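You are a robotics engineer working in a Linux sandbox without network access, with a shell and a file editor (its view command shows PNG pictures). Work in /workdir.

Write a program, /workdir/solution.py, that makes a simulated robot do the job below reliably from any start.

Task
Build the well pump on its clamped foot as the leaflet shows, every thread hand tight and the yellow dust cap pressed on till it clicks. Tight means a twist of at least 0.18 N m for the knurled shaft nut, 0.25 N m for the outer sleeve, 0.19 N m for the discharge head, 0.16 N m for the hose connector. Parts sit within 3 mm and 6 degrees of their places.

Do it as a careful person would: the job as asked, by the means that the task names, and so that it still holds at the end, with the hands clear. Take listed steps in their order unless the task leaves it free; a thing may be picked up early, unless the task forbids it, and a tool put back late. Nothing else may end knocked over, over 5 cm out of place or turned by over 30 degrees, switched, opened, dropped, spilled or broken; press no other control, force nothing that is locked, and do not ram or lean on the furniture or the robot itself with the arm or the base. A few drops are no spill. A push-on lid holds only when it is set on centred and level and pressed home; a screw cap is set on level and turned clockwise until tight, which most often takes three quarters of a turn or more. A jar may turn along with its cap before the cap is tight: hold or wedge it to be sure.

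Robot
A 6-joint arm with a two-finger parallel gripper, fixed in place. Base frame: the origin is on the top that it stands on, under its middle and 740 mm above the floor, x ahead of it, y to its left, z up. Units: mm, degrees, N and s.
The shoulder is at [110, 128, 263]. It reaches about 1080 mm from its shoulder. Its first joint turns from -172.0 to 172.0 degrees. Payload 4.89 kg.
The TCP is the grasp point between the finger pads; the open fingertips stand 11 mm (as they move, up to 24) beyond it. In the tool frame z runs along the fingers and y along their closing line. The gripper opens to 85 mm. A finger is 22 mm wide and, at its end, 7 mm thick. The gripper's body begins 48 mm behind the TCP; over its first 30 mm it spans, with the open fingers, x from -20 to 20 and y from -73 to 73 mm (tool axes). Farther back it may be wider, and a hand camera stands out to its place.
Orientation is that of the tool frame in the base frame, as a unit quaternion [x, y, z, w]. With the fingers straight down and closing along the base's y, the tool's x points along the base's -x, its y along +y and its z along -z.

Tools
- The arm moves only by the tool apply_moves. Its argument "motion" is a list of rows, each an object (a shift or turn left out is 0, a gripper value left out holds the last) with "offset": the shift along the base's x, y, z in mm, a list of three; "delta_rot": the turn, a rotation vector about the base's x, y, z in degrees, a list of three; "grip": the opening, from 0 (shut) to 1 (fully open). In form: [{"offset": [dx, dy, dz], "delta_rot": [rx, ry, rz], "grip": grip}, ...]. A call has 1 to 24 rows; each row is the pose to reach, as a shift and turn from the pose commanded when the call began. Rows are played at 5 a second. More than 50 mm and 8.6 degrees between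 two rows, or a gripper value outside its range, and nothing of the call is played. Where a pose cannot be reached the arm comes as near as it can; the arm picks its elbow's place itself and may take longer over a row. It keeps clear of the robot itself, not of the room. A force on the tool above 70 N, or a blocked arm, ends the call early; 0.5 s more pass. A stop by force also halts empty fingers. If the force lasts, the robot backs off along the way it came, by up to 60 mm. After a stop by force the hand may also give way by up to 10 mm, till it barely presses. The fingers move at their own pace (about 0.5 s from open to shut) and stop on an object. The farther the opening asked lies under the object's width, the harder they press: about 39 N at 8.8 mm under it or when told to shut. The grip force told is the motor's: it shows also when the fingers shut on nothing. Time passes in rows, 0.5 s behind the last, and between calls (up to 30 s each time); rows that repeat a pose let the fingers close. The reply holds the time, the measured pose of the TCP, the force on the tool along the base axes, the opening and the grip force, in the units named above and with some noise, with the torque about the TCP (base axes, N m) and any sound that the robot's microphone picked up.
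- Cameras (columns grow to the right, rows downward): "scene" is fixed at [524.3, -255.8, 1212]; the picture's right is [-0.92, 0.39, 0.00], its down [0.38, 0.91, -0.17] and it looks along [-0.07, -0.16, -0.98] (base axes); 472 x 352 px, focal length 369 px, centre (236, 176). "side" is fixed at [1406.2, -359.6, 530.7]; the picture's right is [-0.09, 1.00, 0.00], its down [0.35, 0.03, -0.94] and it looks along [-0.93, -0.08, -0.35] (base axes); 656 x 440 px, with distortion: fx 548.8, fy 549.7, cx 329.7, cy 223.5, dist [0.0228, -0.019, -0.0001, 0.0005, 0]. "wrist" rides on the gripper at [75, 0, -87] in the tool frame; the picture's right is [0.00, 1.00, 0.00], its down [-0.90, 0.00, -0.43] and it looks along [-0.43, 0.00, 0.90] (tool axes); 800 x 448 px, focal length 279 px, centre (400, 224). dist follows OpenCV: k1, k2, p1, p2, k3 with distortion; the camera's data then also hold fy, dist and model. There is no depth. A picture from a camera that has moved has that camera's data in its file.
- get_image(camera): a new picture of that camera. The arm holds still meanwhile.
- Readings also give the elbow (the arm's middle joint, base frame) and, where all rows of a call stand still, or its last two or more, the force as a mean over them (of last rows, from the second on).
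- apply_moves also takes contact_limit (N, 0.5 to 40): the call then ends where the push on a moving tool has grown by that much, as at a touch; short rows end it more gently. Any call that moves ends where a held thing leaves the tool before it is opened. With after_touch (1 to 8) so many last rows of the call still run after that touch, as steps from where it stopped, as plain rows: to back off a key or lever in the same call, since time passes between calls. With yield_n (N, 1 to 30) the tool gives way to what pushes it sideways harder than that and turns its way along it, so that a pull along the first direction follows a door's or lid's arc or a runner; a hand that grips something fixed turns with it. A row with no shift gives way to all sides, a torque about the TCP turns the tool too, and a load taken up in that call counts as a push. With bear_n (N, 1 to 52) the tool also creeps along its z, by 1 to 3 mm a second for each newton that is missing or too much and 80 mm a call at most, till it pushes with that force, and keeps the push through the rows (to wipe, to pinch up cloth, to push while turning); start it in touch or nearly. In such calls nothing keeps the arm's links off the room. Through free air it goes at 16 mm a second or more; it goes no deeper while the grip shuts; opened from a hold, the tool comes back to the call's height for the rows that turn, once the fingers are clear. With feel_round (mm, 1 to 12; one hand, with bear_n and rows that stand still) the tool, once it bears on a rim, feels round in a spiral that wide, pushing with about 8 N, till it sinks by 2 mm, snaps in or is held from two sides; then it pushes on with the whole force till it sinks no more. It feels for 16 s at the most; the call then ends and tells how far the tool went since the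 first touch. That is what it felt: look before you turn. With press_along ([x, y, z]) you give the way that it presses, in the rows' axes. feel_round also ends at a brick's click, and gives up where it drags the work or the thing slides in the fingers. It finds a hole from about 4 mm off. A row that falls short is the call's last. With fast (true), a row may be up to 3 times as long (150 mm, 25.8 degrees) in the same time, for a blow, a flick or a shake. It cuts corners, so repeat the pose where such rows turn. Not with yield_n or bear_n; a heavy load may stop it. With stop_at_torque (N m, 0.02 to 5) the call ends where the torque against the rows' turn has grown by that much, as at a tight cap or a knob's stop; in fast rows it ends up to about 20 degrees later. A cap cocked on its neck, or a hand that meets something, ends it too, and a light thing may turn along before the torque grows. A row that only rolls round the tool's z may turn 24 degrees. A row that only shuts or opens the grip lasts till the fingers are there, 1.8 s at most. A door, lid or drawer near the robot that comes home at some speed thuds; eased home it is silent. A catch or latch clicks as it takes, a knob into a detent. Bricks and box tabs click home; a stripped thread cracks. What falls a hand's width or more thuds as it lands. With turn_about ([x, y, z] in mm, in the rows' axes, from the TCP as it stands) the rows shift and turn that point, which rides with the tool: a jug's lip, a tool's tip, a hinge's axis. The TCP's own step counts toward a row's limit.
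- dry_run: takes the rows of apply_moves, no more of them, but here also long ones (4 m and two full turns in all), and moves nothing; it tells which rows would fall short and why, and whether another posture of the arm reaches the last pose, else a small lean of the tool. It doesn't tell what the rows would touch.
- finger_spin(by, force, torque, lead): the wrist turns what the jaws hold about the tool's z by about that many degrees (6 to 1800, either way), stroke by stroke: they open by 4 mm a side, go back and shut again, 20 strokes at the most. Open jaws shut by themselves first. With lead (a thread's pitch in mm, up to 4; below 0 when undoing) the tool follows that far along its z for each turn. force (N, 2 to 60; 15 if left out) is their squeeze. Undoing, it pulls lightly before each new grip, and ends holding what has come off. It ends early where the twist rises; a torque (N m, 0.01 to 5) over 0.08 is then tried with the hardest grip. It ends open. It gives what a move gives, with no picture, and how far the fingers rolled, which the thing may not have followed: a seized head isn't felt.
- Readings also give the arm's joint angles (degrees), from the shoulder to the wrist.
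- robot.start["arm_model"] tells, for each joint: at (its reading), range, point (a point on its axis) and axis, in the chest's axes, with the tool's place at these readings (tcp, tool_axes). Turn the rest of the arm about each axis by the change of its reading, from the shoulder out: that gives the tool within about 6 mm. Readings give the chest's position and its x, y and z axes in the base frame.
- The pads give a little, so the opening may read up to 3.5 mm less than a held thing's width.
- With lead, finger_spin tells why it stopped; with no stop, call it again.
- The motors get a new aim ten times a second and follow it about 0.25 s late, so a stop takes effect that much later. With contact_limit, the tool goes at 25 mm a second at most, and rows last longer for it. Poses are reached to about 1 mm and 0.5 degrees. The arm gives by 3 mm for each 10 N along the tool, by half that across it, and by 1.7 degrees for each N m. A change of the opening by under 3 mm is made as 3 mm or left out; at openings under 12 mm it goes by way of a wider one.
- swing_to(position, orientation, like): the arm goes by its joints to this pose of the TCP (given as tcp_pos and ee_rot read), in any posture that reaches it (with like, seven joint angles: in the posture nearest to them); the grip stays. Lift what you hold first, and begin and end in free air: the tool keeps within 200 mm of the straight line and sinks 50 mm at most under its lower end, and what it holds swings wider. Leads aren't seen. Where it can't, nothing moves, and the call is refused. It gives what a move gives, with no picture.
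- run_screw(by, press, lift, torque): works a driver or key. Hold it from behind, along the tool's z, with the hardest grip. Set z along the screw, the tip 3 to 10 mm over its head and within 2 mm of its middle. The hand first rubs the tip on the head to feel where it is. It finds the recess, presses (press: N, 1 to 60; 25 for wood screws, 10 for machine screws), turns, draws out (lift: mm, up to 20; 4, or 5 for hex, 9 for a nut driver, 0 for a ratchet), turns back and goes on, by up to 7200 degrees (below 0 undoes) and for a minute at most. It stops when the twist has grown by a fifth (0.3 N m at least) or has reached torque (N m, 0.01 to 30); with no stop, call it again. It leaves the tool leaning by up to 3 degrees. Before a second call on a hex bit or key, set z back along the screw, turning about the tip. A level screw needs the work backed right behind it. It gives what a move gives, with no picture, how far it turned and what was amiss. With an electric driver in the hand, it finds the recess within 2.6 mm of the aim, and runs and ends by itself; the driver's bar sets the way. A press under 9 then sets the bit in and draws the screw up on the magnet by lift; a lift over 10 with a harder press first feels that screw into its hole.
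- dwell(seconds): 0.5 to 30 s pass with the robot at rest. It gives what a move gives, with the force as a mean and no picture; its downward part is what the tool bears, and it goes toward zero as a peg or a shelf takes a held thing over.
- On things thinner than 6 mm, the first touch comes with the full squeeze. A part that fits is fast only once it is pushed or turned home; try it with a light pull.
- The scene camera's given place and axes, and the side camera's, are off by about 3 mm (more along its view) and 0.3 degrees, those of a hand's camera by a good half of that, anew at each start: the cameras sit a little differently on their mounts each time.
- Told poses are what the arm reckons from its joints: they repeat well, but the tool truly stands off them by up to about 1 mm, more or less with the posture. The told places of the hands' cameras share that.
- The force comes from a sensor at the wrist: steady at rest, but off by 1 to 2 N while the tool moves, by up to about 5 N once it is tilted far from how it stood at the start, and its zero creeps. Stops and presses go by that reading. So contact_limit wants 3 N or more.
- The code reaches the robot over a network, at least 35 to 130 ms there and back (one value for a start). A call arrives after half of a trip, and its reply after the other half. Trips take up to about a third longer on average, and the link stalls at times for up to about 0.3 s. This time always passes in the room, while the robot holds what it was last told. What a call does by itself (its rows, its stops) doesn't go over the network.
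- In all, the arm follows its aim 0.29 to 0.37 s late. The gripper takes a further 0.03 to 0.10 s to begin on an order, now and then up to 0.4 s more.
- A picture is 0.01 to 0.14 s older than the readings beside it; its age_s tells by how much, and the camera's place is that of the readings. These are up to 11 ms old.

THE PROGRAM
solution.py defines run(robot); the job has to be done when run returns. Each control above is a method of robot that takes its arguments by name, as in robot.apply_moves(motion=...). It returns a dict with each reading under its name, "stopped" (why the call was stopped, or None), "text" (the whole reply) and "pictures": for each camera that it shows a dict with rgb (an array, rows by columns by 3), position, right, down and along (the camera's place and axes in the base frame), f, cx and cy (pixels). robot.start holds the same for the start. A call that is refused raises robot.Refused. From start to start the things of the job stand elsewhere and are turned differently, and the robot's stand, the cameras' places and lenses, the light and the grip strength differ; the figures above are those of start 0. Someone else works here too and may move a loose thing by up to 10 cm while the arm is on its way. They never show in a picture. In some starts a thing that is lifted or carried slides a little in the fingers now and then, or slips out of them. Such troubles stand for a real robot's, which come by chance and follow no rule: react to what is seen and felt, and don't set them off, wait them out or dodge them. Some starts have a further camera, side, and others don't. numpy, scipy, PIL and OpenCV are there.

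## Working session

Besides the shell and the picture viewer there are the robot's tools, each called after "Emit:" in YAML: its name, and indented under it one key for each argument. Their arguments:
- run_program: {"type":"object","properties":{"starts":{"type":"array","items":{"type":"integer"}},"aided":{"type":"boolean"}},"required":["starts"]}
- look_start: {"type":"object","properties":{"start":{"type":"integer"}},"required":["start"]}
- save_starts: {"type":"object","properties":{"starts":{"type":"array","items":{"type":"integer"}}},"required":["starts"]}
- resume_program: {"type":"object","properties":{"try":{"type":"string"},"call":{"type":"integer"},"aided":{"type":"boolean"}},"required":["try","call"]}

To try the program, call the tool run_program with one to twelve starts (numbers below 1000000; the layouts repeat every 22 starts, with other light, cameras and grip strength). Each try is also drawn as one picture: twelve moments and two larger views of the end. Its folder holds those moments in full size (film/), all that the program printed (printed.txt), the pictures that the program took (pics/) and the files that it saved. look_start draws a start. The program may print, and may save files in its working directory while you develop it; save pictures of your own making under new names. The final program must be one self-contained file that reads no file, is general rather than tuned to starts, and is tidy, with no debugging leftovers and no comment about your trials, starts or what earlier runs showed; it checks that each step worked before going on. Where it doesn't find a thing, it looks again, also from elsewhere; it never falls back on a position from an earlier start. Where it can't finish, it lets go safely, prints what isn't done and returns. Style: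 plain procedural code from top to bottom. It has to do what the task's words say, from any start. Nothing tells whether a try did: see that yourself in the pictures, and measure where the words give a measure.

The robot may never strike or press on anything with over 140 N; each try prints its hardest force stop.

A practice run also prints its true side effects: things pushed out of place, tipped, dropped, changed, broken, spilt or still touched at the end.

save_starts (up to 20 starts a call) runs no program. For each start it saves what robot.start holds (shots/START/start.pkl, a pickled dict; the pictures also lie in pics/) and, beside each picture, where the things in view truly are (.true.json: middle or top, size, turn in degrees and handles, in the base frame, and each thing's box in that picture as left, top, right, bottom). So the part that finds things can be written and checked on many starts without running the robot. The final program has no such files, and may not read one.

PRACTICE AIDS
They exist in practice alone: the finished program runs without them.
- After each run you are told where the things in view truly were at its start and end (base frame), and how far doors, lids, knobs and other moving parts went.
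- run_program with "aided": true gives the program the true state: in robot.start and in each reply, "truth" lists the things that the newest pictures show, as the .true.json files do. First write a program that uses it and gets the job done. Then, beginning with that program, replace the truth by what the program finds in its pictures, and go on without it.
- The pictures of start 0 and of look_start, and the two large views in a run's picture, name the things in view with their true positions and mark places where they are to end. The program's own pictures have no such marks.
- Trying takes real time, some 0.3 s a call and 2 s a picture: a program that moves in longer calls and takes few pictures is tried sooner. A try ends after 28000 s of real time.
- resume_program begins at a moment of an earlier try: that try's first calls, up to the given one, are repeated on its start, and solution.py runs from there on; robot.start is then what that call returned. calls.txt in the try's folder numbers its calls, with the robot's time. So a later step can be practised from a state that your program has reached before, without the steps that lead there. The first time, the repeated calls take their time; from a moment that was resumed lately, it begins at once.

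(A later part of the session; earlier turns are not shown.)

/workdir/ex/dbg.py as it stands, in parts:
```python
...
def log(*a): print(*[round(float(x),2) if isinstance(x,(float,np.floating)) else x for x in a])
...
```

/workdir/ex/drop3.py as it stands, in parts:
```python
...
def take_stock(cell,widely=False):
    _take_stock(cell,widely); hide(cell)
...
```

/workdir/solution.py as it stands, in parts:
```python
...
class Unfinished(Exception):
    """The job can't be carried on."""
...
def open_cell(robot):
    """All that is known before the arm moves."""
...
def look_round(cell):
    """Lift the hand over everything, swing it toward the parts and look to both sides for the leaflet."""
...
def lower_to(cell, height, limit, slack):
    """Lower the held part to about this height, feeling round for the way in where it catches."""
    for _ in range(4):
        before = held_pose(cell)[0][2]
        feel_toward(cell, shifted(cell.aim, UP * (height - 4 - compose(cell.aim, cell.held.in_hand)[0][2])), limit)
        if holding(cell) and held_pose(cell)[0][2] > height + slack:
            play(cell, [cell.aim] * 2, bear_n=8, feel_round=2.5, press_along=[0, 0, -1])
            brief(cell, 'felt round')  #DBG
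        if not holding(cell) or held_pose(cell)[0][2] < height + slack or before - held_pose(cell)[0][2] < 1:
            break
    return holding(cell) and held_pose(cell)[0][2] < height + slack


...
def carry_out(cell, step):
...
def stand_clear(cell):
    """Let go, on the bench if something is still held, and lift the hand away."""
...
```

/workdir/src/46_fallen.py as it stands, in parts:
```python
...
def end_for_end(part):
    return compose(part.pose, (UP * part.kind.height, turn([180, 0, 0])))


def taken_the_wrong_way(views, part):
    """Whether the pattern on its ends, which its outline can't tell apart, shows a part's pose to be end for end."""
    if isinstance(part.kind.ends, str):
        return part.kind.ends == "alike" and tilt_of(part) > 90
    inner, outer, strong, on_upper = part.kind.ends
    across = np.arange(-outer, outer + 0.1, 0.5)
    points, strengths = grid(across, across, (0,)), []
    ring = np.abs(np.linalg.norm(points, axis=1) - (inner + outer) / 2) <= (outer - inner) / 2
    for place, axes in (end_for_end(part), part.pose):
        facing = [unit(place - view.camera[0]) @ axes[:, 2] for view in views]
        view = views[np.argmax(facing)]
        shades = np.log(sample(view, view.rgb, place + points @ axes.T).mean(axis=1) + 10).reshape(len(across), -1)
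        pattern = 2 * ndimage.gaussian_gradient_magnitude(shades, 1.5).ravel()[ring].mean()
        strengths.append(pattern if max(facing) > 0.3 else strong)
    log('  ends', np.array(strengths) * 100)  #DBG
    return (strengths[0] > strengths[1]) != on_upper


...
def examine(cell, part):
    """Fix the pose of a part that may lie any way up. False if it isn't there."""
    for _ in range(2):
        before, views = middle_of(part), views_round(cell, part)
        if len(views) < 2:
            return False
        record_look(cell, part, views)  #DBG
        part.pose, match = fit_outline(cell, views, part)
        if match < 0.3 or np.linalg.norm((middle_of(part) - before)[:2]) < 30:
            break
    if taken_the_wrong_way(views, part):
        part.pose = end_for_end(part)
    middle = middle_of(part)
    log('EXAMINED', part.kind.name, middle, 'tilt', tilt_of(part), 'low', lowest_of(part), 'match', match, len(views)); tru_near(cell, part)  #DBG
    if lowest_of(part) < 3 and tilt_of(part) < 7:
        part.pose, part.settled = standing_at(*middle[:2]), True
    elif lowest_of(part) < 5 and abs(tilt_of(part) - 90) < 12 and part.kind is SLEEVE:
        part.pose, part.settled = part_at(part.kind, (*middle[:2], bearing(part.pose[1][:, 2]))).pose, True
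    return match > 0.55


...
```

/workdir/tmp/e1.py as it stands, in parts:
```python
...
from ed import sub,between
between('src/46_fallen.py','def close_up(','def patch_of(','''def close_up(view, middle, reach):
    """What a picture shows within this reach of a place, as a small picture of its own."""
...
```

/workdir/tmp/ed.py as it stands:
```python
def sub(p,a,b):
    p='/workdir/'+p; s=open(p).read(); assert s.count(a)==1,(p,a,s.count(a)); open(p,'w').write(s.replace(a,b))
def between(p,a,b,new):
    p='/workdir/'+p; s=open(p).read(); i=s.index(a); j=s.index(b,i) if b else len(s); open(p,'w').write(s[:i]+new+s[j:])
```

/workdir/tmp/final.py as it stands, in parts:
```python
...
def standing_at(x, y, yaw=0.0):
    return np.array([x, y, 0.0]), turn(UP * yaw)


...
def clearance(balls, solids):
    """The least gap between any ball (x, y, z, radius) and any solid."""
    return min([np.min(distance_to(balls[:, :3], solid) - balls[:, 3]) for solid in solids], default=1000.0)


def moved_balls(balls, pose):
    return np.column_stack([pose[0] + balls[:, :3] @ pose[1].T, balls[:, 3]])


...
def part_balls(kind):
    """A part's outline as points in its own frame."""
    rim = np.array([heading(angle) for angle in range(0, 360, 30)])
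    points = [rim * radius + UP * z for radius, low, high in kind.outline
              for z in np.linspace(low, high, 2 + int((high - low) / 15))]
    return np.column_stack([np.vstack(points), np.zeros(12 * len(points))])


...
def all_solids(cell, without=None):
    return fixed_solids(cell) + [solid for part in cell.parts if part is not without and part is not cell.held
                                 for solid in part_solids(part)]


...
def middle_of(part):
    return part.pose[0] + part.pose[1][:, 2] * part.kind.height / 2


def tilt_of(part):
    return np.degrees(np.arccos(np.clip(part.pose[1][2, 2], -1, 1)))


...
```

View /workdir/tmp/vlook.png

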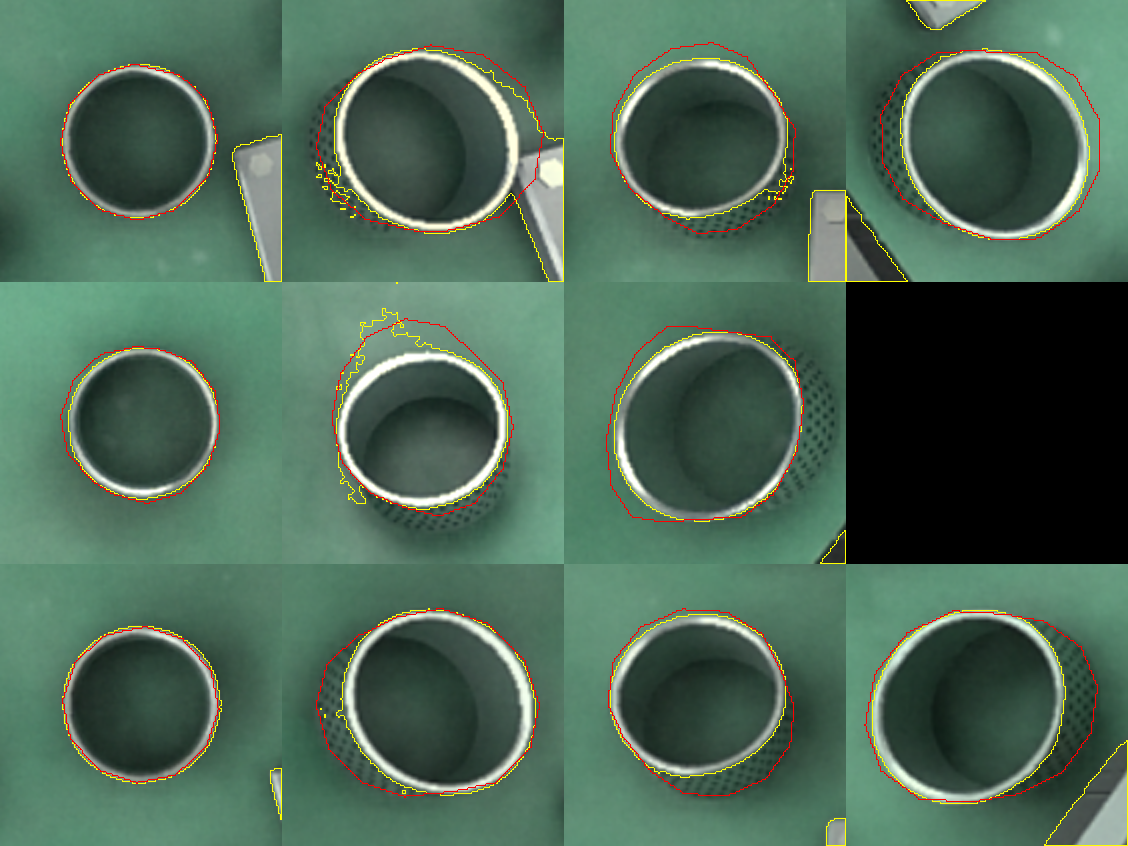

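```bash
cd /workdir && cat > tmp/e2.py <<'EOF'
import sys; sys.path.insert(0,'/workdir/tmp')
from ed import sub,between
sub('src/46_fallen.py','''def taken_the_wrong_way(''','''def lay_level(cell, part):
    """Take a part that seems to be only a little tilted as resting on its end, unless something props it up."""
    tilt, level = tilt_of(part), standing_at(*middle_of(part)[:2])
    if abs(tilt - 90) > 50 and clearance(moved_balls(part_balls(part.kind), level), all_solids(cell, part)) > 0:
        part.pose = level
        if tilt > 90:
            part.pose = end_for_end(part)


def taken_the_wrong_way(''')
sub('src/46_fallen.py','''            break
    if taken_the_wrong_way(views, part):''','''            break
    log('  fitted', middle_of(part), tilt_of(part))  #DBG
    lay_level(cell, part)
    if taken_the_wrong_way(views, part):''')
EOF
python3 tmp/e2.py; grep -h EXAMINED runs/03[4-9]_*/printed.txt runs/04[13]_*/printed.txt -H | sed 's/runs\///; s/\/printed.txt:EXAMINED//' | awk '{for(i=1;i<=NF;i++){if($i=="tilt")t=$(i+1); if($i=="match")m=$(i+1)} if(m>0.55 && ((t>7&&t<60)||(t>120&&t<173))) print}' | cut -c1-120 | grep -v start145
```

```text
036_start21 diffuser bowl [606.25 -62.74  15.56] tilt 166.47 low -0.05 match 0.91 4
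036_start21 diffuser bowl [606.27 -63.15  15.82] tilt 165.9 low 0.02 match 0.9 4
036_start3 outer sleeve [ 328.01 -507.     68.21] tilt 34.39 low 0.14 match 0.58 4
036_start3 outer sleeve [ 324.89 -508.06   68.21] tilt 34.09 low 0.06 match 0.63 4
036_start3 outer sleeve [ 327.53 -505.04   66.85] tilt 39.24 low -0.03 match 0.58 4
036_start3 outer sleeve [ 327.11 -508.06   67.41] tilt 36.13 low -0.33 match 0.57 4
036_start3 outer sleeve [ 329.68 -509.45   68.63] tilt 30.61 low 0.06 match 0.7 4
036_start3 outer sleeve [ 326.63 -508.17   67.57] tilt 35.41 low -0.33 match 0.57 4
036_start3 outer sleeve [ 330.84 -508.98   68.78] tilt 31.84 low 0.67 match 0.69 4
036_start3 outer sleeve [ 328.72 -505.91   67.71] tilt 35.14 low -0.25 match 0.58 4
036_start3 outer sleeve [ 330.98 -508.39   68.58] tilt 31.42 low 0.47 match 0.69 4
036_start3 outer sleeve [ 326.53 -507.52   67.74] tilt 35.21 low -0.21 match 0.59 4
036_start3 outer sleeve [ 331.34 -508.53   68.57] tilt 31.36 low 0.09 match 0.69 4
036_start3 outer sleeve [ 327.21 -508.43   67.5 ] tilt 36.41 low -0.2 match 0.57 4
036_start3 outer sleeve [ 331.89 -508.42   68.52] tilt 31.6 low 0.25 match 0.69 4
036_start3 outer sleeve [ 310.12 -432.95   67.8 ] tilt 33.13 low -0.42 match 0.6 2
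037_start12 strainer ring [ 405.03 -564.77   23.33] tilt 27.51 low 0.23 match 0.74 4
037_start12 strainer ring [ 482.29 -509.92   40.02] tilt 32.1 low 15.5 match 0.73 4
037_start12 strainer ring [ 434.76 -650.35   24.9 ] tilt 28.24 low 1.86 match 0.75 4
037_start12 strainer ring [ 491.91 -600.77   22.8 ] tilt 25.96 low 0.37 match 0.75 4
037_start12 strainer ring [ 432.67 -660.51   22.62] tilt 26.02 low 0.17 match 0.74 4
037_start12 strainer ring [ 493.1  -609.54   22.85] tilt 26.44 low 0.44 match 0.75 4
037_start12 strainer ring [ 436.12 -663.2    23.44] tilt 26.96 low 0.7 match 0.74 4
037_start12 strainer ring [ 497.22 -611.72   22.79] tilt 26.2 low 0.33 match 0.75 4
037_start12 strainer ring [ 438.1  -660.45   23.85] tilt 28.52 low 0.79 match 0.75 4
037_start12 strainer ring [ 498.69 -605.65   23.04] tilt 26.3 low 0.68 match 0.75 4
037_start12 strainer ring [ 435.08 -666.34   23.37] tilt 27.5 low 0.45 match 0.75 4
037_start12 strainer ring [ 495.32 -615.12   23.07] tilt 27.02 low 0.23 match 0.74 4
037_start12 strainer ring [ 406.01 -567.33   27.07] tilt 33.18 low 2.18 match 0.74 4
037_start12 strainer ring [ 477.9  -509.24   46.05] tilt 30.49 low 22.06 match 0.73 4
037_start19 shaft bush [ 602.87 -419.17   12.17] tilt 162.07 low -0.01 match 0.89 4
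037_start19 shaft bush [ 601.75 -417.18   12.31] tilt 161.61 low -0.0 match 0.9 4
037_start19 shaft bush [ 603.43 -419.95   11.94] tilt 164.05 low 0.01 match 0.9 4
037_start19 shaft bush [ 602.68 -419.71   12.19] tilt 161.98 low -0.03 match 0.9 4
037_start19 shaft bush [ 601.6  -419.01   12.28] tilt 161.67 low -0.01 match 0.91 4
037_start19 shaft bush [ 603.08 -420.15   11.66] tilt 165.46 low 0.01 match 0.89 4
037_start19 shaft bush [ 602.13 -419.48   12.24] tilt 162.06 low -0.01 match 0.9 4
037_start19 shaft bush [ 603.5  -418.46   12.21] tilt 162.25 low -0.01 match 0.89 4
037_start19 shaft bush [ 602.88 -419.78   12.03] tilt 163.29 low -0.02 match 0.9 4
037_start19 shaft bush [ 602.26 -418.82   12.26] tilt 162.16 low 0.02 match 0.91 4
037_start19 shaft bush [ 601.74 -419.53   12.24] tilt 161.85 low -0.02 match 0.9 4
037_start19 shaft bush [ 601.75 -419.22   12.32] tilt 161.71 low 0.01 match 0.9 4
037_start19 shaft bush [ 602.38 -416.91   12.25] tilt 162.14 low 0.0 match 0.9 4
037_start19 shaft bush [ 602.54 -416.87   12.31] tilt 161.61 low -0.0 match 0.9 4
037_start19 shaft bush [ 601.31 -417.69   12.5 ] tilt 160.1 low 0.0 match 0.9 4
037_start20 strainer ring [ 629.58 -223.84   43.05] tilt 36.64 low 17.5 match 0.74 4
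037_start20 strainer ring [ 692.62 -196.34   46.03] tilt 30.19 low 22.26 match 0.75 4
037_start20 strainer ring [ 625.84 -475.78   26.74] tilt 25.95 low 4.56 match 0.76 4
037_start20 strainer ring [ 682.02 -416.97   24.89] tilt 27.59 low 2.15 match 0.76 4
037_start20 strainer ring [ 628.15 -406.82   33.  ] tilt 30.33 low 9.12 match 0.77 4
037_start20 strainer ring [ 684.8  -347.95   52.95] tilt 32.27 low 28.29 match 0.75 4
037_start20 strainer ring [ 633.74 -194.68   38.41] tilt 35.4 low 12.82 match 0.73 4
037_start20 strainer ring [ 659.3  -205.21   49.82] tilt 34.44 low 24.91 match 0.75 4
037_start20 strainer ring [ 628.96 -207.24   41.9 ] tilt 35.38 low 16.59 match 0.73 4
037_start20 strainer ring [ 695.11 -177.     47.42] tilt 30.93 low 23.38 match 0.75 4
037_start20 strainer ring [ 636.43 -210.09   38.  ] tilt 35.45 low 12.63 match 0.73 4
037_start20 strainer ring [ 699.78 -175.6    47.68] tilt 30.64 low 23.68 match 0.75 4
037_start20 strainer ring [ 634.89 -202.89   38.01] tilt 36.75 low 12.34 match 0.73 4
037_start20 strainer ring [ 662.05 -198.69   49.81] tilt 35.54 low 24.23 match 0.73 4
037_start20 strainer ring [ 629.13 -195.71   41.79] tilt 35.78 low 16.12 match 0.73 4
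037_start20 strainer ring [ 654.41 -192.41   51.83] tilt 34.97 low 26.7 match 0.74 4
037_start20 strainer ring [ 630.42 -196.76   41.01] tilt 35.1 low 15.79 match 0.73 4
037_start20 strainer ring [ 655.29 -193.56   51.01] tilt 32.01 low 26.81 match 0.74 4
037_start21 strainer ring [1000.36  228.53   26.68] tilt 31.43 low 2.27 match 0.76 3
037_start21 strainer ring [933.66 267.4   54.84] tilt 32.99 low 30.03 match 0.78 3
037_start21 strainer ring [951.93 248.04  51.83] tilt 33.03 low 27.32 match 0.78 3
037_start21 strainer ring [928.47 254.81  44.93] tilt 32.84 low 19.97 match 0.77 3
037_start21 strainer ring [568.22 209.45  31.52] tilt 28.26 low 8.28 match 0.74 4
037_start21 strainer ring [557.75 225.54  29.65] tilt 23.67 low 8.32 match 0.75 4
037_start21 strainer ring [658.07 227.02  51.87] tilt 29.56 low 28.0 match 0.74 4
037_start21 strainer ring [677.76 243.51  39.85] tilt 25.4 low 17.75 match 0.74 4
037_start21 strainer ring [577.24 209.04  29.13] tilt 26.63 low 6.48 match 0.74 4
037_start21 strainer ring [567.98 225.08  29.64] tilt 24.7 low 7.6 match 0.74 4
037_start21 strainer ring [654.   227.24  51.94] tilt 29.53 low 28.31 match 0.74 4
037_start21 strainer ring [670.   243.78  40.83] tilt 22.96 low 19.65 match 0.74 4
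037_start21 strainer ring [567.85 208.83  29.42] tilt 26.79 low 6.78 match 0.74 4
037_start21 strainer ring [557.36 223.22  24.15] tilt 22.57 low 2.87 match 0.74 4
037_start3 dust cap [ 545.85 -476.06   10.97] tilt 169.01 low -0.04 match 0.85 4
038_start114 shaft bush [  65.45 -613.2    31.54] tilt 49.12 low 18.85 match 0.71 2
```

```bash
cd /workdir && cat ex/drop4.py; wc -l ex/*.py
```

```text
_bring_over=bring_over; DONE=set()
def bring_over(cell,step):
    if RNG[0] is None: RNG[0]=np.random.default_rng(int(abs(cell.foot[0][0])*10)+SEED)
    n=len(cell.steps)
    if n not in DONE:
        DONE.add(n); u=RNG[0].random(); p=0.22 if step.kind in (IMPELLER,BOWL) else 0.6
        if u<p and let_fall(cell,step,'over' if u<p*OVER else None): return False
    return _bring_over(cell,step)
_fetch=fetch
def fetch(cell,step):
    if cell.reply['t']>3300: raise Unfinished('test too long')
    return _fetch(cell,step)
def run(robot):
    build(open_cell(robot)); print(' '*3000)
SEED=1; OVER=0.5
   37 ex/base.py
   50 ex/dbg.py
   42 ex/drop.py
   22 ex/drop2.py
   42 ex/drop3.py
   16 ex/drop4.py
   23 ex/dry.py
   77 ex/e2.py
   42 ex/flip.py
    3 ex/look.py
    1 ex/plain.py
   42 ex/res.py
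   18 ex/run1.py
   53 ex/stack.py
   31 ex/vis.py
  499 total
```

```bash
cd /workdir && cat ex/drop3.py; echo -----; cat ex/drop2.py
```

```text
def fit(cell,step):
    part=cell.held
    if not cell.fell:
        cell.fell=let_fall(cell,step); return False
    snap(cell); T=[t for t in cell.truth if t['name']==part.kind.name and np.linalg.norm(t['centre']-cell.tool[0])<70]
    print('IN HAND',part.kind.name,[t['tilt'] for t in T],'t',cell.reply['t'])
    put_back(cell); return True
def run(robot):
    cell=open_cell(robot); take_stock(cell)
    RNG[0]=rng=np.random.default_rng(int(abs(cell.foot[0][0])*10)+SEED)
    steps=[[s for s in STEPS if s.kind is k][0] for k in KINDS]
    for i in rng.permutation(len(steps))[:COUNT]:
        step=steps[i]; cell.fell=False
        print('=== TEST',step.kind.name)
        keep=[p for p in cell.parts if p.kind is step.kind]
        try:
            if len(keep)>1:
                # hide the others of this kind, so that the fallen one has to be used
                step=SimpleNamespace(**vars(step)); 
                while not cell.fell:
                    if fetch(cell,step): 
                        others=[middle_of(p) for p in cell.parts if p.kind is step.kind and p is not cell.held]
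                        cell.fell=let_fall(cell,step)
                    if not clear_hand(cell): take_stock(cell)
                HIDE[:]=[step.kind,others]; hide(cell)
            carry_out(cell,step)
        except Unfinished as e:
            print('FAILED',e); stand_clear(cell)
        if HIDE:
            for p in cell.parts:
                if p.kind.name==HIDE[0].name: p.kind=HIDE[0]
            HIDE[:]=[]
    stand_clear(cell); print(' '*3000)
HIDE=[]
def hide(cell):
    for p in cell.parts:
        if HIDE and p.kind is HIDE[0] and min(np.linalg.norm(middle_of(p)-o) for o in HIDE[1])<12: p.kind=SimpleNamespace(**vars(p.kind))
_take_stock=take_stock
def take_stock(cell,widely=False):
    _take_stock(cell,widely); hide(cell)
SEED=0; COUNT=6
-----

RNG=[None]
def let_fall(cell,step,where=None):
    """dev only: open the fingers somewhere on the way to the pump"""
    part=cell.held; rng=RNG[0]; hover=pump_top(cell)+16
    part.aim = max([cell.foot[1] @ turn(UP * spin) for spin in range(0,360,60)],key=lambda axes: room_for(cell, [on_axis(cell, h, axes) for h in (step.seat,hover)]))
    goal=tool_for(part,on_axis(cell,hover,part.aim))
    route=find_route(cell.aim,goal,carried_balls(cell.gap,part),all_solids(cell,part))
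    if route is None: return False
    if where=='over':
        play(cell,route); glide(cell,goal); k=0; route=[cell.aim]*3
    else:
        far=[i for i,p in enumerate(route) if np.linalg.norm((p[0]-cell.foot[0])[:2])>70]
        k=int(rng.choice(far)) if far else 0
        if k>3: play(cell,route[:k-3]); route=route[k-3:]; k=3
    rows=[{"offset": (place - cell.aim[0]).tolist(), "delta_rot": turn_between(cell.aim[1], axes).tolist(),"grip":float(max(0,part.width-12)/85 if i<k else min(1,(part.width+10)/85))} for i,(place, axes) in enumerate(route[:k+2])]
    note(cell,cell.robot.apply_moves(motion=rows)); cell.aim=cell.tool
    note(cell,cell.robot.dwell(seconds=1)); set_gap(cell,max(0,part.width-12))
    at=compose(route[min(k,len(route)-1)],part.in_hand)[0]
    T=[t for t in cell.robot.get_image(camera='scene').get('truth',[]) if t['name']==part.kind.name and all(np.linalg.norm((t['centre']-middle_of(o))[:2])>15 for o in cell.parts if o is not part and o.kind is part.kind)]
    print('DROP',part.kind.name,'from',at.round(0),[(t['centre'],t['tilt']) for t in T[:1]])
    return True
```

```bash
cd /workdir && sed -i 's/route=find_route(cell.aim,goal,carried_balls(cell.gap,part),all_solids(cell,part))/route=find_route(cell,goal,carried_balls(cell.gap,part),all_solids(cell,part),[])/' ex/drop2.py && python3 - <<'EOF'
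s=open('/workdir/ex/drop3.py').read()
s=s.replace("cell=open_cell(robot); take_stock(cell)","cell=open_cell(robot); look_round(cell); take_stock(cell)")
s=s.replace("                while not cell.fell:\n","                for _ in range(4):\n                    if cell.fell: break\n                    cell.surveyed=True\n")
s=s.replace("            carry_out(cell,step)\n","            cell.t0=cell.reply['t']; carry_out(cell,step)\n")
s=s.replace("SEED=0; COUNT=6","""SEED=5; COUNT=8
def make_room(cell): return True
_fetch=fetch
def fetch(cell,step):
    if cell.reply['t']>getattr(cell,'t0',1e9)+650 and cell.fell: raise Unfinished('too long')
    return _fetch(cell,step)
""")
s=s.replace("step=steps[i]; cell.fell=False","step=steps[i]; cell.fell=False; cell.t0=cell.reply['t']; cell.steps=[step]+[s for s in cell.steps if s is not step]")
s=s.replace("print('FAILED',e); stand_clear(cell)","print('FAILED',e); stand_clear(cell); cell.steps=cell.steps[1:]")
open('/workdir/ex/drop5.py','w').write(s)
EOF
cat ex/drop2.py ex/drop5.py | ./mk && python3 -c "import ast;ast.parse(open('/workdir/solution.py').read())"
```

```text
(no output)
```

Emit:
run_program:
  starts: [1,4,6,8,10,13,15,17]
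  aided: true

```text
start 1: the program ran to its end; ended at 3571 s after 1974 calls; force stops 4, the hardest at 106 N; side effects: none; picture: runs/045_start1/film.png
truly, at the start (base frame, mm): strainer ring middle [633.0, -300.0, 11.0], turned -42.0 degrees; stage impeller middle [383.0, -359.0, 5.0], turned -46.0 degrees; diffuser bowl middle [269.0, -315.0, 10.0], turned 38.0 degrees; stage impeller middle [430.0, -481.0, 5.0], turned 144.0 degrees; diffuser bowl middle [401.0, -174.0, 10.0], turned -79.0 degrees; stage impeller middle [561.0, -414.0, 5.0], turned -65.0 degrees; diffuser bowl middle [685.0, -384.0, 10.0], turned 76.0 degrees; stage impeller middle [517.0, -517.0, 5.0], turned 129.0 degrees; diffuser bowl middle [463.0, -311.0, 10.0], turned 47.0 degrees; bearing spider middle [614.0, -520.0, 6.0], turned -30.0 degrees; shaft bush middle [421.0, -569.0, 9.0], turned 170.0 degrees; valve poppet middle [375.0, -23.0, 17.0], turned 122.0 degrees; knurled shaft nut middle [402.0, -420.0, 5.0], turned 122.0 degrees; outer sleeve middle [213.0, -182.0, 30.0], turned -51.0 degrees; discharge head middle [295.0, -76.0, 18.0], turned -104.0 degrees; hose connector middle [183.0, -377.0, 16.0], turned 51.0 degrees
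truly, at the end (base frame, mm): strainer ring middle [668.0, -377.0, 11.0], turned -52.0 degrees; stage impeller middle [405.0, -352.0, 5.0], turned -148.0 degrees; diffuser bowl middle [269.0, -315.0, 10.0], turned 38.0 degrees; stage impeller middle [458.0, -501.0, 5.0], turned 144.0 degrees; diffuser bowl middle [401.0, -174.0, 10.0], turned -79.0 degrees; stage impeller middle [561.0, -414.0, 5.0], turned -65.0 degrees; diffuser bowl middle [707.0, -415.0, 10.0], turned 81.0 degrees; stage impeller middle [517.0, -517.0, 5.0], turned 129.0 degrees; diffuser bowl middle [455.0, -313.0, 10.0], turned 45.0 degrees; bearing spider middle [575.0, -309.0, 6.0], turned -20.0 degrees; shaft bush middle [343.0, -375.0, 9.0], turned -109.0 degrees; valve poppet middle [298.0, -419.0, 17.0], turned -65.0 degrees; knurled shaft nut middle [400.0, -416.0, 5.0], turned 122.0 degrees; outer sleeve middle [463.0, -426.0, 29.0], turned 143.0 degrees; discharge head middle [286.0, -538.0, 26.0], turned -68.0 degrees; hose connector middle [183.0, -377.0, 16.0], turned 51.0 degrees

start 4: the program ran to its end; ended at 1199 s after 678 calls; force stops 0; side effects: none; picture: runs/045_start4/film.png
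truly, at the start (base frame, mm): strainer ring middle [476.0, -574.0, 11.0], turned 93.0 degrees; stage impeller middle [488.0, -337.0, 5.0], turned -158.0 degrees; diffuser bowl middle [508.0, -757.0, 10.0], turned 52.0 degrees; stage impeller middle [396.0, -462.0, 5.0], turned 105.0 degrees; diffuser bowl middle [204.0, -524.0, 10.0], turned 101.0 degrees; stage impeller middle [407.0, -901.0, 5.0], turned 47.0 degrees; diffuser bowl middle [313.0, -727.0, 10.0], turned -94.0 degrees; stage impeller middle [331.0, -848.0, 5.0], turned -157.0 degrees; diffuser bowl middle [302.0, -547.0, 10.0], turned -43.0 degrees; bearing spider middle [170.0, -737.0, 6.0], turned -71.0 degrees; shaft bush middle [157.0, -836.0, 9.0], turned -58.0 degrees; valve poppet middle [368.0, -290.0, 16.0], turned 140.0 degrees; knurled shaft nut middle [414.0, -383.0, 5.0], turned -66.0 degrees; outer sleeve middle [192.0, -270.0, 29.0], turned -1.0 degrees; discharge head middle [111.0, -366.0, 17.0], turned -55.0 degrees; hose connector middle [357.0, -152.0, 16.0], turned -170.0 degrees
truly, at the end (base frame, mm): strainer ring middle [476.0, -574.0, 11.0], turned 93.0 degrees; stage impeller middle [488.0, -337.0, 5.0], turned -158.0 degrees; diffuser bowl middle [508.0, -757.0, 10.0], turned 52.0 degrees; stage impeller middle [396.0, -462.0, 5.0], turned 105.0 degrees; diffuser bowl middle [204.0, -524.0, 10.0], turned 101.0 degrees; stage impeller middle [407.0, -901.0, 5.0], turned 47.0 degrees; diffuser bowl middle [313.0, -727.0, 10.0], turned -94.0 degrees; stage impeller middle [331.0, -848.0, 5.0], turned -157.0 degrees; diffuser bowl middle [334.0, -593.0, 10.0], turned -37.0 degrees; bearing spider middle [170.0, -737.0, 6.0], turned -71.0 degrees; shaft bush middle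 [270.0, -506.0, 9.0], turned -95.0 degrees; valve poppet middle [407.0, -259.0, 16.0], turned 137.0 degrees; knurled shaft nut middle [453.0, 14.0, 5.0], turned -22.0 degrees; outer sleeve middle [316.0, -263.0, 62.0], turned 126.0 degrees; discharge head middle [459.0, -106.0, 17.0], turned 97.0 degrees; hose connector middle [176.0, -421.0, 21.0], turned 105.0 degrees

start 6: the program ran to its end; ended at 1116 s after 672 calls; force stops 0; side effects: none; picture: runs/045_start6/film.png
truly, at the start (base frame, mm): strainer ring middle [559.0, -211.0, 11.0], turned 44.0 degrees; stage impeller middle [571.0, -28.0, 5.0], turned -128.0 degrees; diffuser bowl middle [705.0, 43.0, 10.0], turned 92.0 degrees; stage impeller middle [855.0, 42.0, 5.0], turned -126.0 degrees; diffuser bowl middle [794.0, -240.0, 10.0], turned 107.0 degrees; stage impeller middle [918.0, -49.0, 5.0], turned 143.0 degrees; diffuser bowl middle [653.0, -189.0, 10.0], turned 170.0 degrees; stage impeller middle [780.0, -16.0, 5.0], turned -123.0 degrees; diffuser bowl middle [761.0, -98.0, 10.0], turned -160.0 degrees; bearing spider middle [897.0, -127.0, 6.0], turned 112.0 degrees; shaft bush middle [693.0, -43.0, 9.0], turned -7.0 degrees; valve poppet middle [383.0, -339.0, 17.0], turned 74.0 degrees; knurled shaft nut middle [361.0, -171.0, 5.0], turned 102.0 degrees; outer sleeve middle [459.0, -41.0, 30.0], turned 176.0 degrees; discharge head middle [293.0, -53.0, 18.0], turned 91.0 degrees; hose connector middle [474.0, -240.0, 16.0], turned 139.0 degrees
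truly, at the end (base frame, mm): strainer ring middle [572.0, -284.0, 11.0], turned 39.0 degrees; stage impeller middle [606.0, -9.0, 5.0], turned -147.0 degrees; diffuser bowl middle [705.0, 43.0, 10.0], turned 92.0 degrees; stage impeller middle [855.0, 42.0, 5.0], turned -126.0 degrees; diffuser bowl middle [794.0, -240.0, 10.0], turned 107.0 degrees; stage impeller middle [918.0, -49.0, 5.0], turned 143.0 degrees; diffuser bowl middle [656.0, -215.0, 10.0], turned -147.0 degrees; stage impeller middle [780.0, -16.0, 5.0], turned -123.0 degrees; diffuser bowl middle [761.0, -98.0, 10.0], turned -160.0 degrees; bearing spider middle [897.0, -127.0, 6.0], turned 112.0 degrees; shaft bush middle [328.0, -247.0, 9.0], turned -88.0 degrees; valve poppet middle [383.0, -339.0, 17.0], turned 74.0 degrees; knurled shaft nut middle [588.0, -131.0, 5.0], turned 89.0 degrees; outer sleeve middle [459.0, -41.0, 30.0], turned 176.0 degrees; discharge head middle [224.0, -407.0, 18.0], turned 8.0 degrees; hose connector middle [453.0, -294.0, 22.0], turned 91.0 degrees

start 8: the program ran to its end; ended at 1204 s after 695 calls; force stops 0; side effects: none; picture: runs/045_start8/film.png
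truly, at the start (base frame, mm): strainer ring middle [413.0, -353.0, 11.0], turned -44.0 degrees; stage impeller middle [338.0, -105.0, 5.0], turned -32.0 degrees; diffuser bowl middle [511.0, -216.0, 10.0], turned -21.0 degrees; stage impeller middle [646.0, -558.0, 5.0], turned 103.0 degrees; diffuser bowl middle [755.0, -578.0, 10.0], turned 87.0 degrees; stage impeller middle [532.0, -118.0, 5.0], turned 72.0 degrees; diffuser bowl middle [675.0, -382.0, 10.0], turned 12.0 degrees; stage impeller middle [735.0, -305.0, 5.0], turned 165.0 degrees; diffuser bowl middle [783.0, -365.0, 10.0], turned -50.0 degrees; bearing spider middle [653.0, -227.0, 6.0], turned 167.0 degrees; shaft bush middle [539.0, -409.0, 9.0], turned -125.0 degrees; valve poppet middle [451.0, -74.0, 17.0], turned 125.0 degrees; knurled shaft nut middle [545.0, -38.0, 5.0], turned -113.0 degrees; outer sleeve middle [292.0, 183.0, 30.0], turned 71.0 degrees; discharge head middle [405.0, 9.0, 18.0], turned -143.0 degrees; hose connector middle [303.0, -230.0, 16.0], turned -41.0 degrees
truly, at the end (base frame, mm):

start 10: the program ran to its end; ended at 2535 s after 1405 calls; force stops 0; side effects: wp sleeve on the floor; picture: runs/045_start10/film.png
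truly, at the start (base frame, mm): strainer ring middle [300.0, -240.0, 11.0], turned 35.0 degrees; stage impeller middle [691.0, -217.0, 5.0], turned -23.0 degrees; diffuser bowl middle [398.0, -267.0, 10.0], turned -51.0 degrees; stage impeller middle [631.0, -448.0, 5.0], turned 8.0 degrees; diffuser bowl middle [578.0, -297.0, 10.0], turned 64.0 degrees; stage impeller middle [611.0, -45.0, 5.0], turned -116.0 degrees; diffuser bowl middle [752.0, -369.0, 10.0], turned -55.0 degrees; stage impeller middle [633.0, -552.0, 5.0], turned -12.0 degrees; diffuser bowl middle [857.0, -304.0, 10.0], turned -1.0 degrees; bearing spider middle [777.0, -469.0, 6.0], turned 37.0 degrees; shaft bush middle [564.0, -378.0, 9.0], turned -86.0 degrees; valve poppet middle [453.0, -10.0, 17.0], turned -177.0 degrees; knurled shaft nut middle [513.0, -209.0, 5.0], turned 51.0 degrees; outer sleeve middle [282.0, 134.0, 30.0], turned 179.0 degrees; discharge head middle [502.0, 69.0, 18.0], turned 77.0 degrees; hose connector middle [557.0, -175.0, 16.0], turned 150.0 degrees
truly, at the end (base frame, mm): strainer ring middle [397.0, 178.0, 11.0], turned 100.0 degrees; stage impeller middle [691.0, -217.0, 5.0], turned -23.0 degrees; diffuser bowl middle [445.0, -356.0, 10.0], turned -53.0 degrees; stage impeller middle [631.0, -448.0, 5.0], turned 8.0 degrees; diffuser bowl middle [578.0, -297.0, 10.0], turned 64.0 degrees; stage impeller middle [547.0, -145.0, 17.0], turned 121.0 degrees; diffuser bowl middle [752.0, -369.0, 10.0], turned -55.0 degrees; stage impeller middle [633.0, -552.0, 5.0], turned -12.0 degrees; diffuser bowl middle [857.0, -304.0, 10.0], turned -1.0 degrees; bearing spider middle [777.0, -469.0, 6.0], turned 37.0 degrees; shaft bush middle [528.0, -443.0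, 9.0], turned 80.0 degrees; valve poppet middle [435.0, 48.0, 17.0], turned -171.0 degrees; knurled shaft nut middle [513.0, -209.0, 5.0], turned 51.0 degrees; outer sleeve middle [1051.0, 380.0, -710.0], turned 108.0 degrees; discharge head middle [515.0, -81.0, 18.0], turned 46.0 degrees; hose connector middle [557.0, -175.0, 16.0], turned 149.0 degrees

start 13: the program ran to its end; ended at 1772 s after 979 calls; force stops 0; side effects: wp sleeve on the floor; picture: runs/045_start13/film.png
truly, at the start (base frame, mm): strainer ring middle [341.0, -721.0, 11.0], turned 124.0 degrees; stage impeller middle [189.0, -683.0, 5.0], turned -89.0 degrees; diffuser bowl middle [462.0, -458.0, 10.0], turned 143.0 degrees; stage impeller middle [379.0, -332.0, 5.0], turned -54.0 degrees; diffuser bowl middle [249.0, -281.0, 10.0], turned 115.0 degrees; stage impeller middle [482.0, -654.0, 5.0], turned 117.0 degrees; diffuser bowl middle [321.0, -817.0, 10.0], turned -72.0 degrees; stage impeller middle [494.0, -807.0, 5.0], turned -112.0 degrees; diffuser bowl middle [244.0, -613.0, 10.0], turned 7.0 degrees; bearing spider middle [376.0, -519.0, 6.0], turned 119.0 degrees; shaft bush middle [471.0, -528.0, 9.0], turned -44.0 degrees; valve poppet middle [343.0, -87.0, 16.0], turned 151.0 degrees; knurled shaft nut middle [150.0, -354.0, 5.0], turned -39.0 degrees; outer sleeve middle [467.0, -324.0, 29.0], turned 78.0 degrees; discharge head middle [466.0, -212.0, 17.0], turned -55.0 degrees; hose connector middle [231.0, -496.0, 16.0], turned -26.0 degrees
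truly, at the end (base frame, mm): strainer ring middle [140.0, -356.0, 11.0], turned 158.0 degrees; stage impeller middle [189.0, -683.0, 5.0], turned -89.0 degrees; diffuser bowl middle [462.0, -458.0, 10.0], turned 143.0 degrees; stage impeller middle [360.0, -254.0, 5.0], turned -128.0 degrees; diffuser bowl middle [249.0, -281.0, 10.0], turned 115.0 degrees; stage impeller middle [482.0, -654.0, 5.0], turned 117.0 degrees; diffuser bowl middle [321.0, -817.0, 10.0], turned -72.0 degrees; stage impeller middle [494.0, -807.0, 5.0], turned -112.0 degrees; diffuser bowl middle [244.0, -613.0, 10.0], turned 7.0 degrees; bearing spider middle [391.0, -588.0, 6.0], turned 98.0 degrees; shaft bush middle [446.0, 70.0, 9.0], turned 1.0 degrees; valve poppet middle [343.0, -87.0, 16.0], turned 151.0 degrees; knurled shaft nut middle [439.0, -380.0, 5.0], turned 3.0 degrees; outer sleeve middle [1373.0, -720.0, -710.0], turned 22.0 degrees; discharge head middle [466.0, -212.0, 17.0], turned -55.0 degrees; hose connector middle [217.0, -513.0, 21.0], turned -90.0 degrees

start 15: the program ran to its end; ended at 1095 s after 652 calls; force stops 0; side effects: none; picture: runs/045_start15/film.png
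truly, at the start (base frame, mm): strainer ring middle [502.0, -166.0, 11.0], turned 84.0 degrees; stage impeller middle [650.0, -609.0, 5.0], turned -48.0 degrees; diffuser bowl middle [637.0, -168.0, 10.0], turned 178.0 degrees; stage impeller middle [809.0, -598.0, 5.0], turned 134.0 degrees; diffuser bowl middle [637.0, -321.0, 10.0], turned 36.0 degrees; stage impeller middle [598.0, -435.0, 5.0], turned 49.0 degrees; diffuser bowl middle [573.0, -504.0, 10.0], turned -131.0 degrees; stage impeller middle [492.0, -376.0, 5.0], turned -83.0 degrees; diffuser bowl middle [681.0, -408.0, 10.0], turned -25.0 degrees; bearing spider middle [753.0, -245.0, 6.0], turned 13.0 degrees; shaft bush middle [451.0, -321.0, 9.0], turned 92.0 degrees; valve poppet middle [441.0, -84.0, 17.0], turned -70.0 degrees; knurled shaft nut middle [343.0, -320.0, 5.0], turned -148.0 degrees; outer sleeve middle [258.0, -188.0, 30.0], turned 164.0 degrees; discharge head middle [551.0, -80.0, 18.0], turned -109.0 degrees; hose connector middle [395.0, -280.0, 16.0], turned 17.0 degrees
truly, at the end (base frame, mm): strainer ring middle [500.0, -113.0, 11.0], turned 10.0 degrees; stage impeller middle [650.0, -609.0, 5.0], turned -48.0 degrees; diffuser bowl middle [637.0, -168.0, 10.0], turned 178.0 degrees; stage impeller middle [809.0, -598.0, 5.0], turned 134.0 degrees; diffuser bowl middle [637.0, -321.0, 10.0], turned 36.0 degrees; stage impeller middle [598.0, -435.0, 5.0], turned 49.0 degrees; diffuser bowl middle [573.0, -504.0, 10.0], turned -131.0 degrees; stage impeller middle [508.0, -410.0, 5.0], turned -82.0 degrees; diffuser bowl middle [681.0, -408.0, 10.0], turned -25.0 degrees; bearing spider middle [428.0, 76.0, 6.0], turned -44.0 degrees; shaft bush middle [442.0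, -349.0, 9.0], turned 115.0 degrees; valve poppet middle [474.0, -50.0, 17.0], turned -59.0 degrees; knurled shaft nut middle [343.0, -320.0, 5.0], turned -148.0 degrees; outer sleeve middle [258.0, -188.0, 30.0], turned 164.0 degrees; discharge head middle [525.0, -302.0, 18.0], turned -134.0 degrees; hose connector middle [563.0, -132.0, 22.0], turned -13.0 degrees

start 17: the program ran to its end; ended at 1184 s after 699 calls; force stops 1, the hardest at 77 N; side effects: none; picture: runs/045_start17/film.png
truly, at the start (base frame, mm): strainer ring middle [617.0, -153.0, 11.0], turned 143.0 degrees; stage impeller middle [384.0, 72.0, 5.0], turned 8.0 degrees; diffuser bowl middle [604.0, -10.0, 10.0], turned -20.0 degrees; stage impeller middle [899.0, -226.0, 5.0], turned 11.0 degrees; diffuser bowl middle [462.0, 78.0, 10.0], turned 102.0 degrees; stage impeller middle [934.0, -34.0, 5.0], turned 82.0 degrees; diffuser bowl middle [818.0, -224.0, 10.0], turned -175.0 degrees; stage impeller middle [755.0, -103.0, 5.0], turned 3.0 degrees; diffuser bowl middle [704.0, 44.0, 10.0], turned 81.0 degrees; bearing spider middle [847.0, -51.0, 6.0], turned -78.0 degrees; shaft bush middle [1022.0, -29.0, 9.0], turned 3.0 degrees; valve poppet middle [532.0, -31.0, 17.0], turned -128.0 degrees; knurled shaft nut middle [418.0, -185.0, 5.0], turned 100.0 degrees; outer sleeve middle [416.0, -84.0, 30.0], turned 85.0 degrees; discharge head middle [269.0, -23.0, 18.0], turned 9.0 degrees; hose connector middle [300.0, -165.0, 16.0], turned -38.0 degrees
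truly, at the end (base frame, mm): strainer ring middle [334.0, -345.0, 11.0], turned 99.0 degrees; stage impeller middle [384.0, 72.0, 5.0], turned 8.0 degrees; diffuser bowl middle [598.0, 42.0, 10.0], turned -62.0 degrees; stage impeller middle [899.0, -226.0, 5.0], turned 11.0 degrees; diffuser bowl middle [462.0, 78.0, 10.0], turned 102.0 degrees; stage impeller middle [934.0, -34.0, 5.0], turned 82.0 degrees; diffuser bowl middle [818.0, -224.0, 10.0], turned -175.0 degrees; stage impeller middle [755.0, -103.0, 5.0], turned 3.0 degrees; diffuser bowl middle [703.0, 47.0, 10.0], turned 80.0 degrees; bearing spider middle [535.0, -235.0, 6.0], turned -122.0 degrees; shaft bush middle [1022.0, -29.0, 9.0], turned 3.0 degrees; valve poppet middle [155.0, -361.0, 17.0], turned -143.0 degrees; knurled shaft nut middle [418.0, -185.0, 5.0], turned 100.0 degrees; outer sleeve middle [632.0, -103.0, 30.0], turned 10.0 degrees; discharge head middle [511.0, 5.0, 18.0], turned 52.0 degrees; hose connector middle [650.0, -187.0, 22.0], turned -136.0 degrees
```

```bash
cd /workdir && for d in runs/045_start*; do echo "$d: $(awk '/=== TEST/{if(n)printf "%s:%d%s ",n,r,f; n=$NF; r=0; f=""} /RETRY/{r++} /FAILED/{f="FAIL"} END{printf "%s:%d%s",n,r,f}' $d/printed.txt)"; done; grep -H "passed its limit\|blocked" runs/045_*/printed.txt | cut -c1-190
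```

```text
runs/045_start1: poppet:2 ring:1 sleeve:2 cap:1 head:10FAIL spider:1 bush:1 impeller:0
runs/045_start10: bowl:0 head:1 cap:1 bush:1 impeller:4FAIL sleeve:8FAIL ring:2 poppet:1
runs/045_start13: bush:1 sleeve:8FAIL spider:1 nut:1 cap:1 ring:1 impeller:0 connector:1
runs/045_start15: head:2 cap:1 impeller:0 spider:1 connector:1 poppet:1 bush:1 ring:1
runs/045_start17: ring:1 spider:1 connector:1 sleeve:1 bowl:0 cap:3 poppet:1 head:1
runs/045_start4: nut:1 bowl:0 poppet:1 cap:1 head:1 sleeve:1 connector:1 bush:1
runs/045_start6: head:1 ring:1 nut:1 bowl:0 connector:1 impeller:0 bush:1 cap:1
runs/045_start8: ring:1 bowl:0 nut:1 cap:1 bush:1 connector:1 spider:1 poppet:2
runs/045_start1/printed.txt:    t 808.9 part [  18.5 -213.1  117.6] F [0.0, 0.5, 2.5] g 42.4 31.9 the force on the tool passed its limit at 88 N (the readings are from after the stop) 
runs/045_start1/printed.txt:    t 810.3 part [  46.5 -213.3  121.4] F [-1.5, -0.1, 1.9] g 44.0 31.5 the force on the tool passed its limit at 85 N (the readings are from after the stop) 
runs/045_start1/printed.txt:    t 811.6 part [  40.2 -226.9  119. ] F [-0.8, -0.2, 4.2] g 42.9 31.9 the force on the tool passed its limit at 106 N (the readings are from after the stop) 
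runs/045_start1/printed.txt:    t 813.0 part [  91.2 -208.9  114.4] F [-1.3, -0.4, 0.0] g 30.7 0.1 the force on the tool passed its limit at 97 N (the readings are from after the stop) 
runs/045_start17/printed.txt:    t 703.8 part [ 149.4 -138.9  122.5] F [-0.5, -0.7, 2.1] g 52.1 38.1 the force on the tool passed its limit at 77 N (the readings are from after the stop) 
```

```bash
cd /workdir && ./pr 045_start1 150 | awk '/TEST discharge/{f=1} /TEST bearing/{f=0} f' | head -64; echo ==========; ./pr 045_start17 150 | grep -B12 -A8 "passed its limit"
```

```text
=== TEST discharge head
rim [  2.75  -1.16 -17.5 ] 0.71
PICK [297.98 -79.02  41.84] 310.0 -10.0 19.99
  picking discharge head [295.81 -76.44   0.  ]
  grip [-0.98  0.72  0.  ] 0.69 42.9 32.0 y 0.56
   true [-0.88  0.3  23.41] tilt 0 yaw -104.0 off axis 
    t 808.9 part [  18.5 -213.1  117.6] F [0.0, 0.5, 2.5] g 42.4 31.9 the force on the tool passed its limit at 88 N (the readings are from after the 
    t 810.3 part [  46.5 -213.3  121.4] F [-1.5, -0.1, 1.9] g 44.0 31.5 the force on the tool passed its limit at 85 N (the readings are from after th
    t 811.6 part [  40.2 -226.9  119. ] F [-0.8, -0.2, 4.2] g 42.9 31.9 the force on the tool passed its limit at 106 N (the readings are from after t
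    t 813.0 part [  91.2 -208.9  114.4] F [-1.3, -0.4, 0.0] g 30.7 0.1 the force on the tool passed its limit at 97 N (the readings are from after the
RETRY
LOST discharge head
no route [ 307.65 -451.6   353.57] [  71.51 -220.99  353.22]
16 spi 0.98/2 rin 0.97/40 bus 0.96/2 imp 0.95/2 bow 0.95/1 pop 0.95/402 cap 0.94/-1 bow 0.92/3 imp 0.92/1 imp 0.91/1 bow 0.91/3 bow 0.91/1 nut 0.89/5 
16 bus 1.00/3 spi 0.99/1 rin 0.99/41 imp 0.99/2 bow 0.98/1 bow 0.97/3 imp 0.97/1 cap 0.97/-1 pop 0.96/402 bow 0.96/2 imp 0.96/2 bow 0.95/2 nut 0.90/7 
candidate 1.0 [ 455.45 -413.48    0.  ]
  fitted [ 453.61 -431.35   29.  ] 82.54
EXAMINED discharge head [ 453.61 -431.35   29.  ] tilt 82.54 low -0.77 match 0.88 4
   truth [454.0, -431.0, 29.0] 90
  fitted [ 452.46 -432.83   27.51] 104.03
EXAMINED discharge head [ 452.46 -432.83   27.51] tilt 104.03 low 0.91 match 0.84 4
   truth [454.0, -431.0, 29.0] 90
PICK [ 456.96 -429.37   38.09] 37.61 -50.0 -9.72
  picking discharge head [ 439.01 -443.19   31.76]
    t 1001.0 part [ 157.3 -160.2   32.7] F [-2.0, -0.2, -1.8] g 58.4 31.8 the held thing left the tool 
PUT [ 532.43 -350.6     0.  ] 10.97 tilt 3.9
   L5 t 1006.6 part [207.4 -96.1  25.4] F [-0.1, 1.4, -3.4] g 57.6 31.5 TOUCH 
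  fitted [ 534.79 -354.18   32.71] 60.87
EXAMINED discharge head [ 534.79 -354.18   32.71] tilt 60.87 low 0.78 match 0.77 4
   truth [526.0, -363.0, 29.0] 90
PICK [ 535.03 -353.88   39.02] 51.73 -30.0 12.4
  picking discharge head [ 525.32 -366.19   24.19]
    t 1051.5 part [ 190.6 -118.8   62.1] F [-0.6, 1.4, -0.7] g 58.4 32.0 the held thing left the tool 
RETRY
LOST discharge head
16 spi 0.99/0 nut 0.98/5 bus 0.97/2 bow 0.94/4 imp 0.94/28 pop 0.94/403 imp 0.92/0 rin 0.90/86 cap 0.89/-1 bow 0.89/2 imp 0.88/71 bow 0.88/38 sle 0.87
16 bus 1.00/0 nut 1.00/5 spi 1.00/1 imp 0.99/1 pop 0.97/403 imp 0.97/30 bow 0.96/4 bow 0.96/2 rin 0.95/84 cap 0.94/-1 bow 0.92/37 imp 0.90/71 imp 0.89
candidate 1.0 [ 551.45 -380.67    0.  ]
  fitted [ 539.48 -377.09   28.13] 90.7
EXAMINED discharge head [ 539.48 -377.09   28.13] tilt 90.7 low -0.74 match 0.91 4
   truth [539.0, -378.0, 29.0] 90
  fitted [ 539.22 -377.05   28.15] 90.84
EXAMINED discharge head [ 539.22 -377.05   28.15] tilt 90.84 low -0.71 match 0.9 4
   truth [539.0, -378.0, 29.0] 90
PICK [ 539.84 -379.99   34.19] -78.22 -55.0 -0.58
  picking discharge head [ 535.65 -359.92   28.41]
    t 1220.6 part [ 161.2 -199.6   72.7] F [-0.2, -0.3, 1.0] g 46.4 0.1 the held thing left the tool 
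RETRY
LOST discharge head
no route [ 307.73 -451.16  353.41] [  71.51 -220.99  353.22]
17 spi 0.98/2 nut 0.98/6 bus 0.95/2 pop 0.95/402 sle 0.94/345 cap 0.93/-1 imp 0.93/1 bow 0.92/2 imp 0.91/1 bow 0.90/2 bow 0.89/8 rin 0.88/84 bow 0.88/
candidate 0.9 [ 292.92 -521.27    0.  ]
candidate 0.83 [ 310.51 -740.38    0.  ]
candidate 0.83 [ 308.1  -543.53    0.  ]
  fitted [ 247.51 -583.31   40.3 ] 60.94
EXAMINED discharge head [ 247.51 -583.31   40.3 ] tilt 60.94 low 8.8 match 0.72 3
candidate 0.9 [ 292.92 -521.27    0.  ]
candidate 0.83 [ 310.51 -740.38    0.  ]
candidate 0.83 [ 308.1  -543.53    0.  ]
  fitted [ 245.81 -583.45   39.91] 59.09
EXAMINED discharge head [ 245.81 -583.45   39.91] tilt 59.09 low 7.95 match 0.73 3
candidate 0.9 [ 292.92 -521.27    0.  ]
candidate 0.83 [ 310.51 -740.38    0.  ]
candidate 0.83 [ 308.1  -543.53    0.  ]
==========
LOST diffuser bowl
17 bus 0.99/0 nut 0.99/0 hea 0.96/2 rin 0.96/341 pop 0.96/2 imp 0.94/1 spi 0.94/360 imp 0.93/2 imp 0.93/2 bow 0.93/8 bow 0.93/1 bow 0.93/4 bow 0.91/3 
  fitted [606.09 -17.68  10.  ] 180.0
  ends [ 6.5 11.7]
EXAMINED diffuser bowl [606.09 -17.68  10.  ] tilt 0.0 low -0.0 match 0.87 4
   truth [605.0, -18.0, 10.0] 0
rim [ -0.02  -0.09 -10.  ] 1.0
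PICK [611.18 -14.83  26.51] 30.0 -25.0 17.99
  picking diffuser bowl [606.08 -17.77   0.  ]
  grip [-0.89  0.46  0.  ] 1.0 50.8 38.1 y 0.29
   true [-0.37  0.17 17.82] tilt 0 yaw -13.0 off axis 
IN HAND diffuser bowl [0] t 700.2
    t 703.8 part [ 149.4 -138.9  122.5] F [-0.5, -0.7, 2.1] g 52.1 38.1 the force on the tool passed its limit at 77 N (the readings are from after th
PUT [598.55  43.25   0.  ] 26.74 tilt 0.06
   L5 t 708.9 part [ 87.7 143.9   0.6] F [-0.6, 0.1, 0.3] g 52.1 37.6 TOUCH 
=== TEST dust cap
rim [-0.6   2.69 -8.5 ] 0.96
PICK [289.95 115.66  29.25] 0.0 -10.0 19.9
  picking dust cap [286.33 115.66   0.  ]
  grip [-0.86  0.07  0.  ] 1.0 26.7 38.4 y 0.13
PUT [ 654.8  -222.53    0.  ] 26.83 tilt 0.13
```

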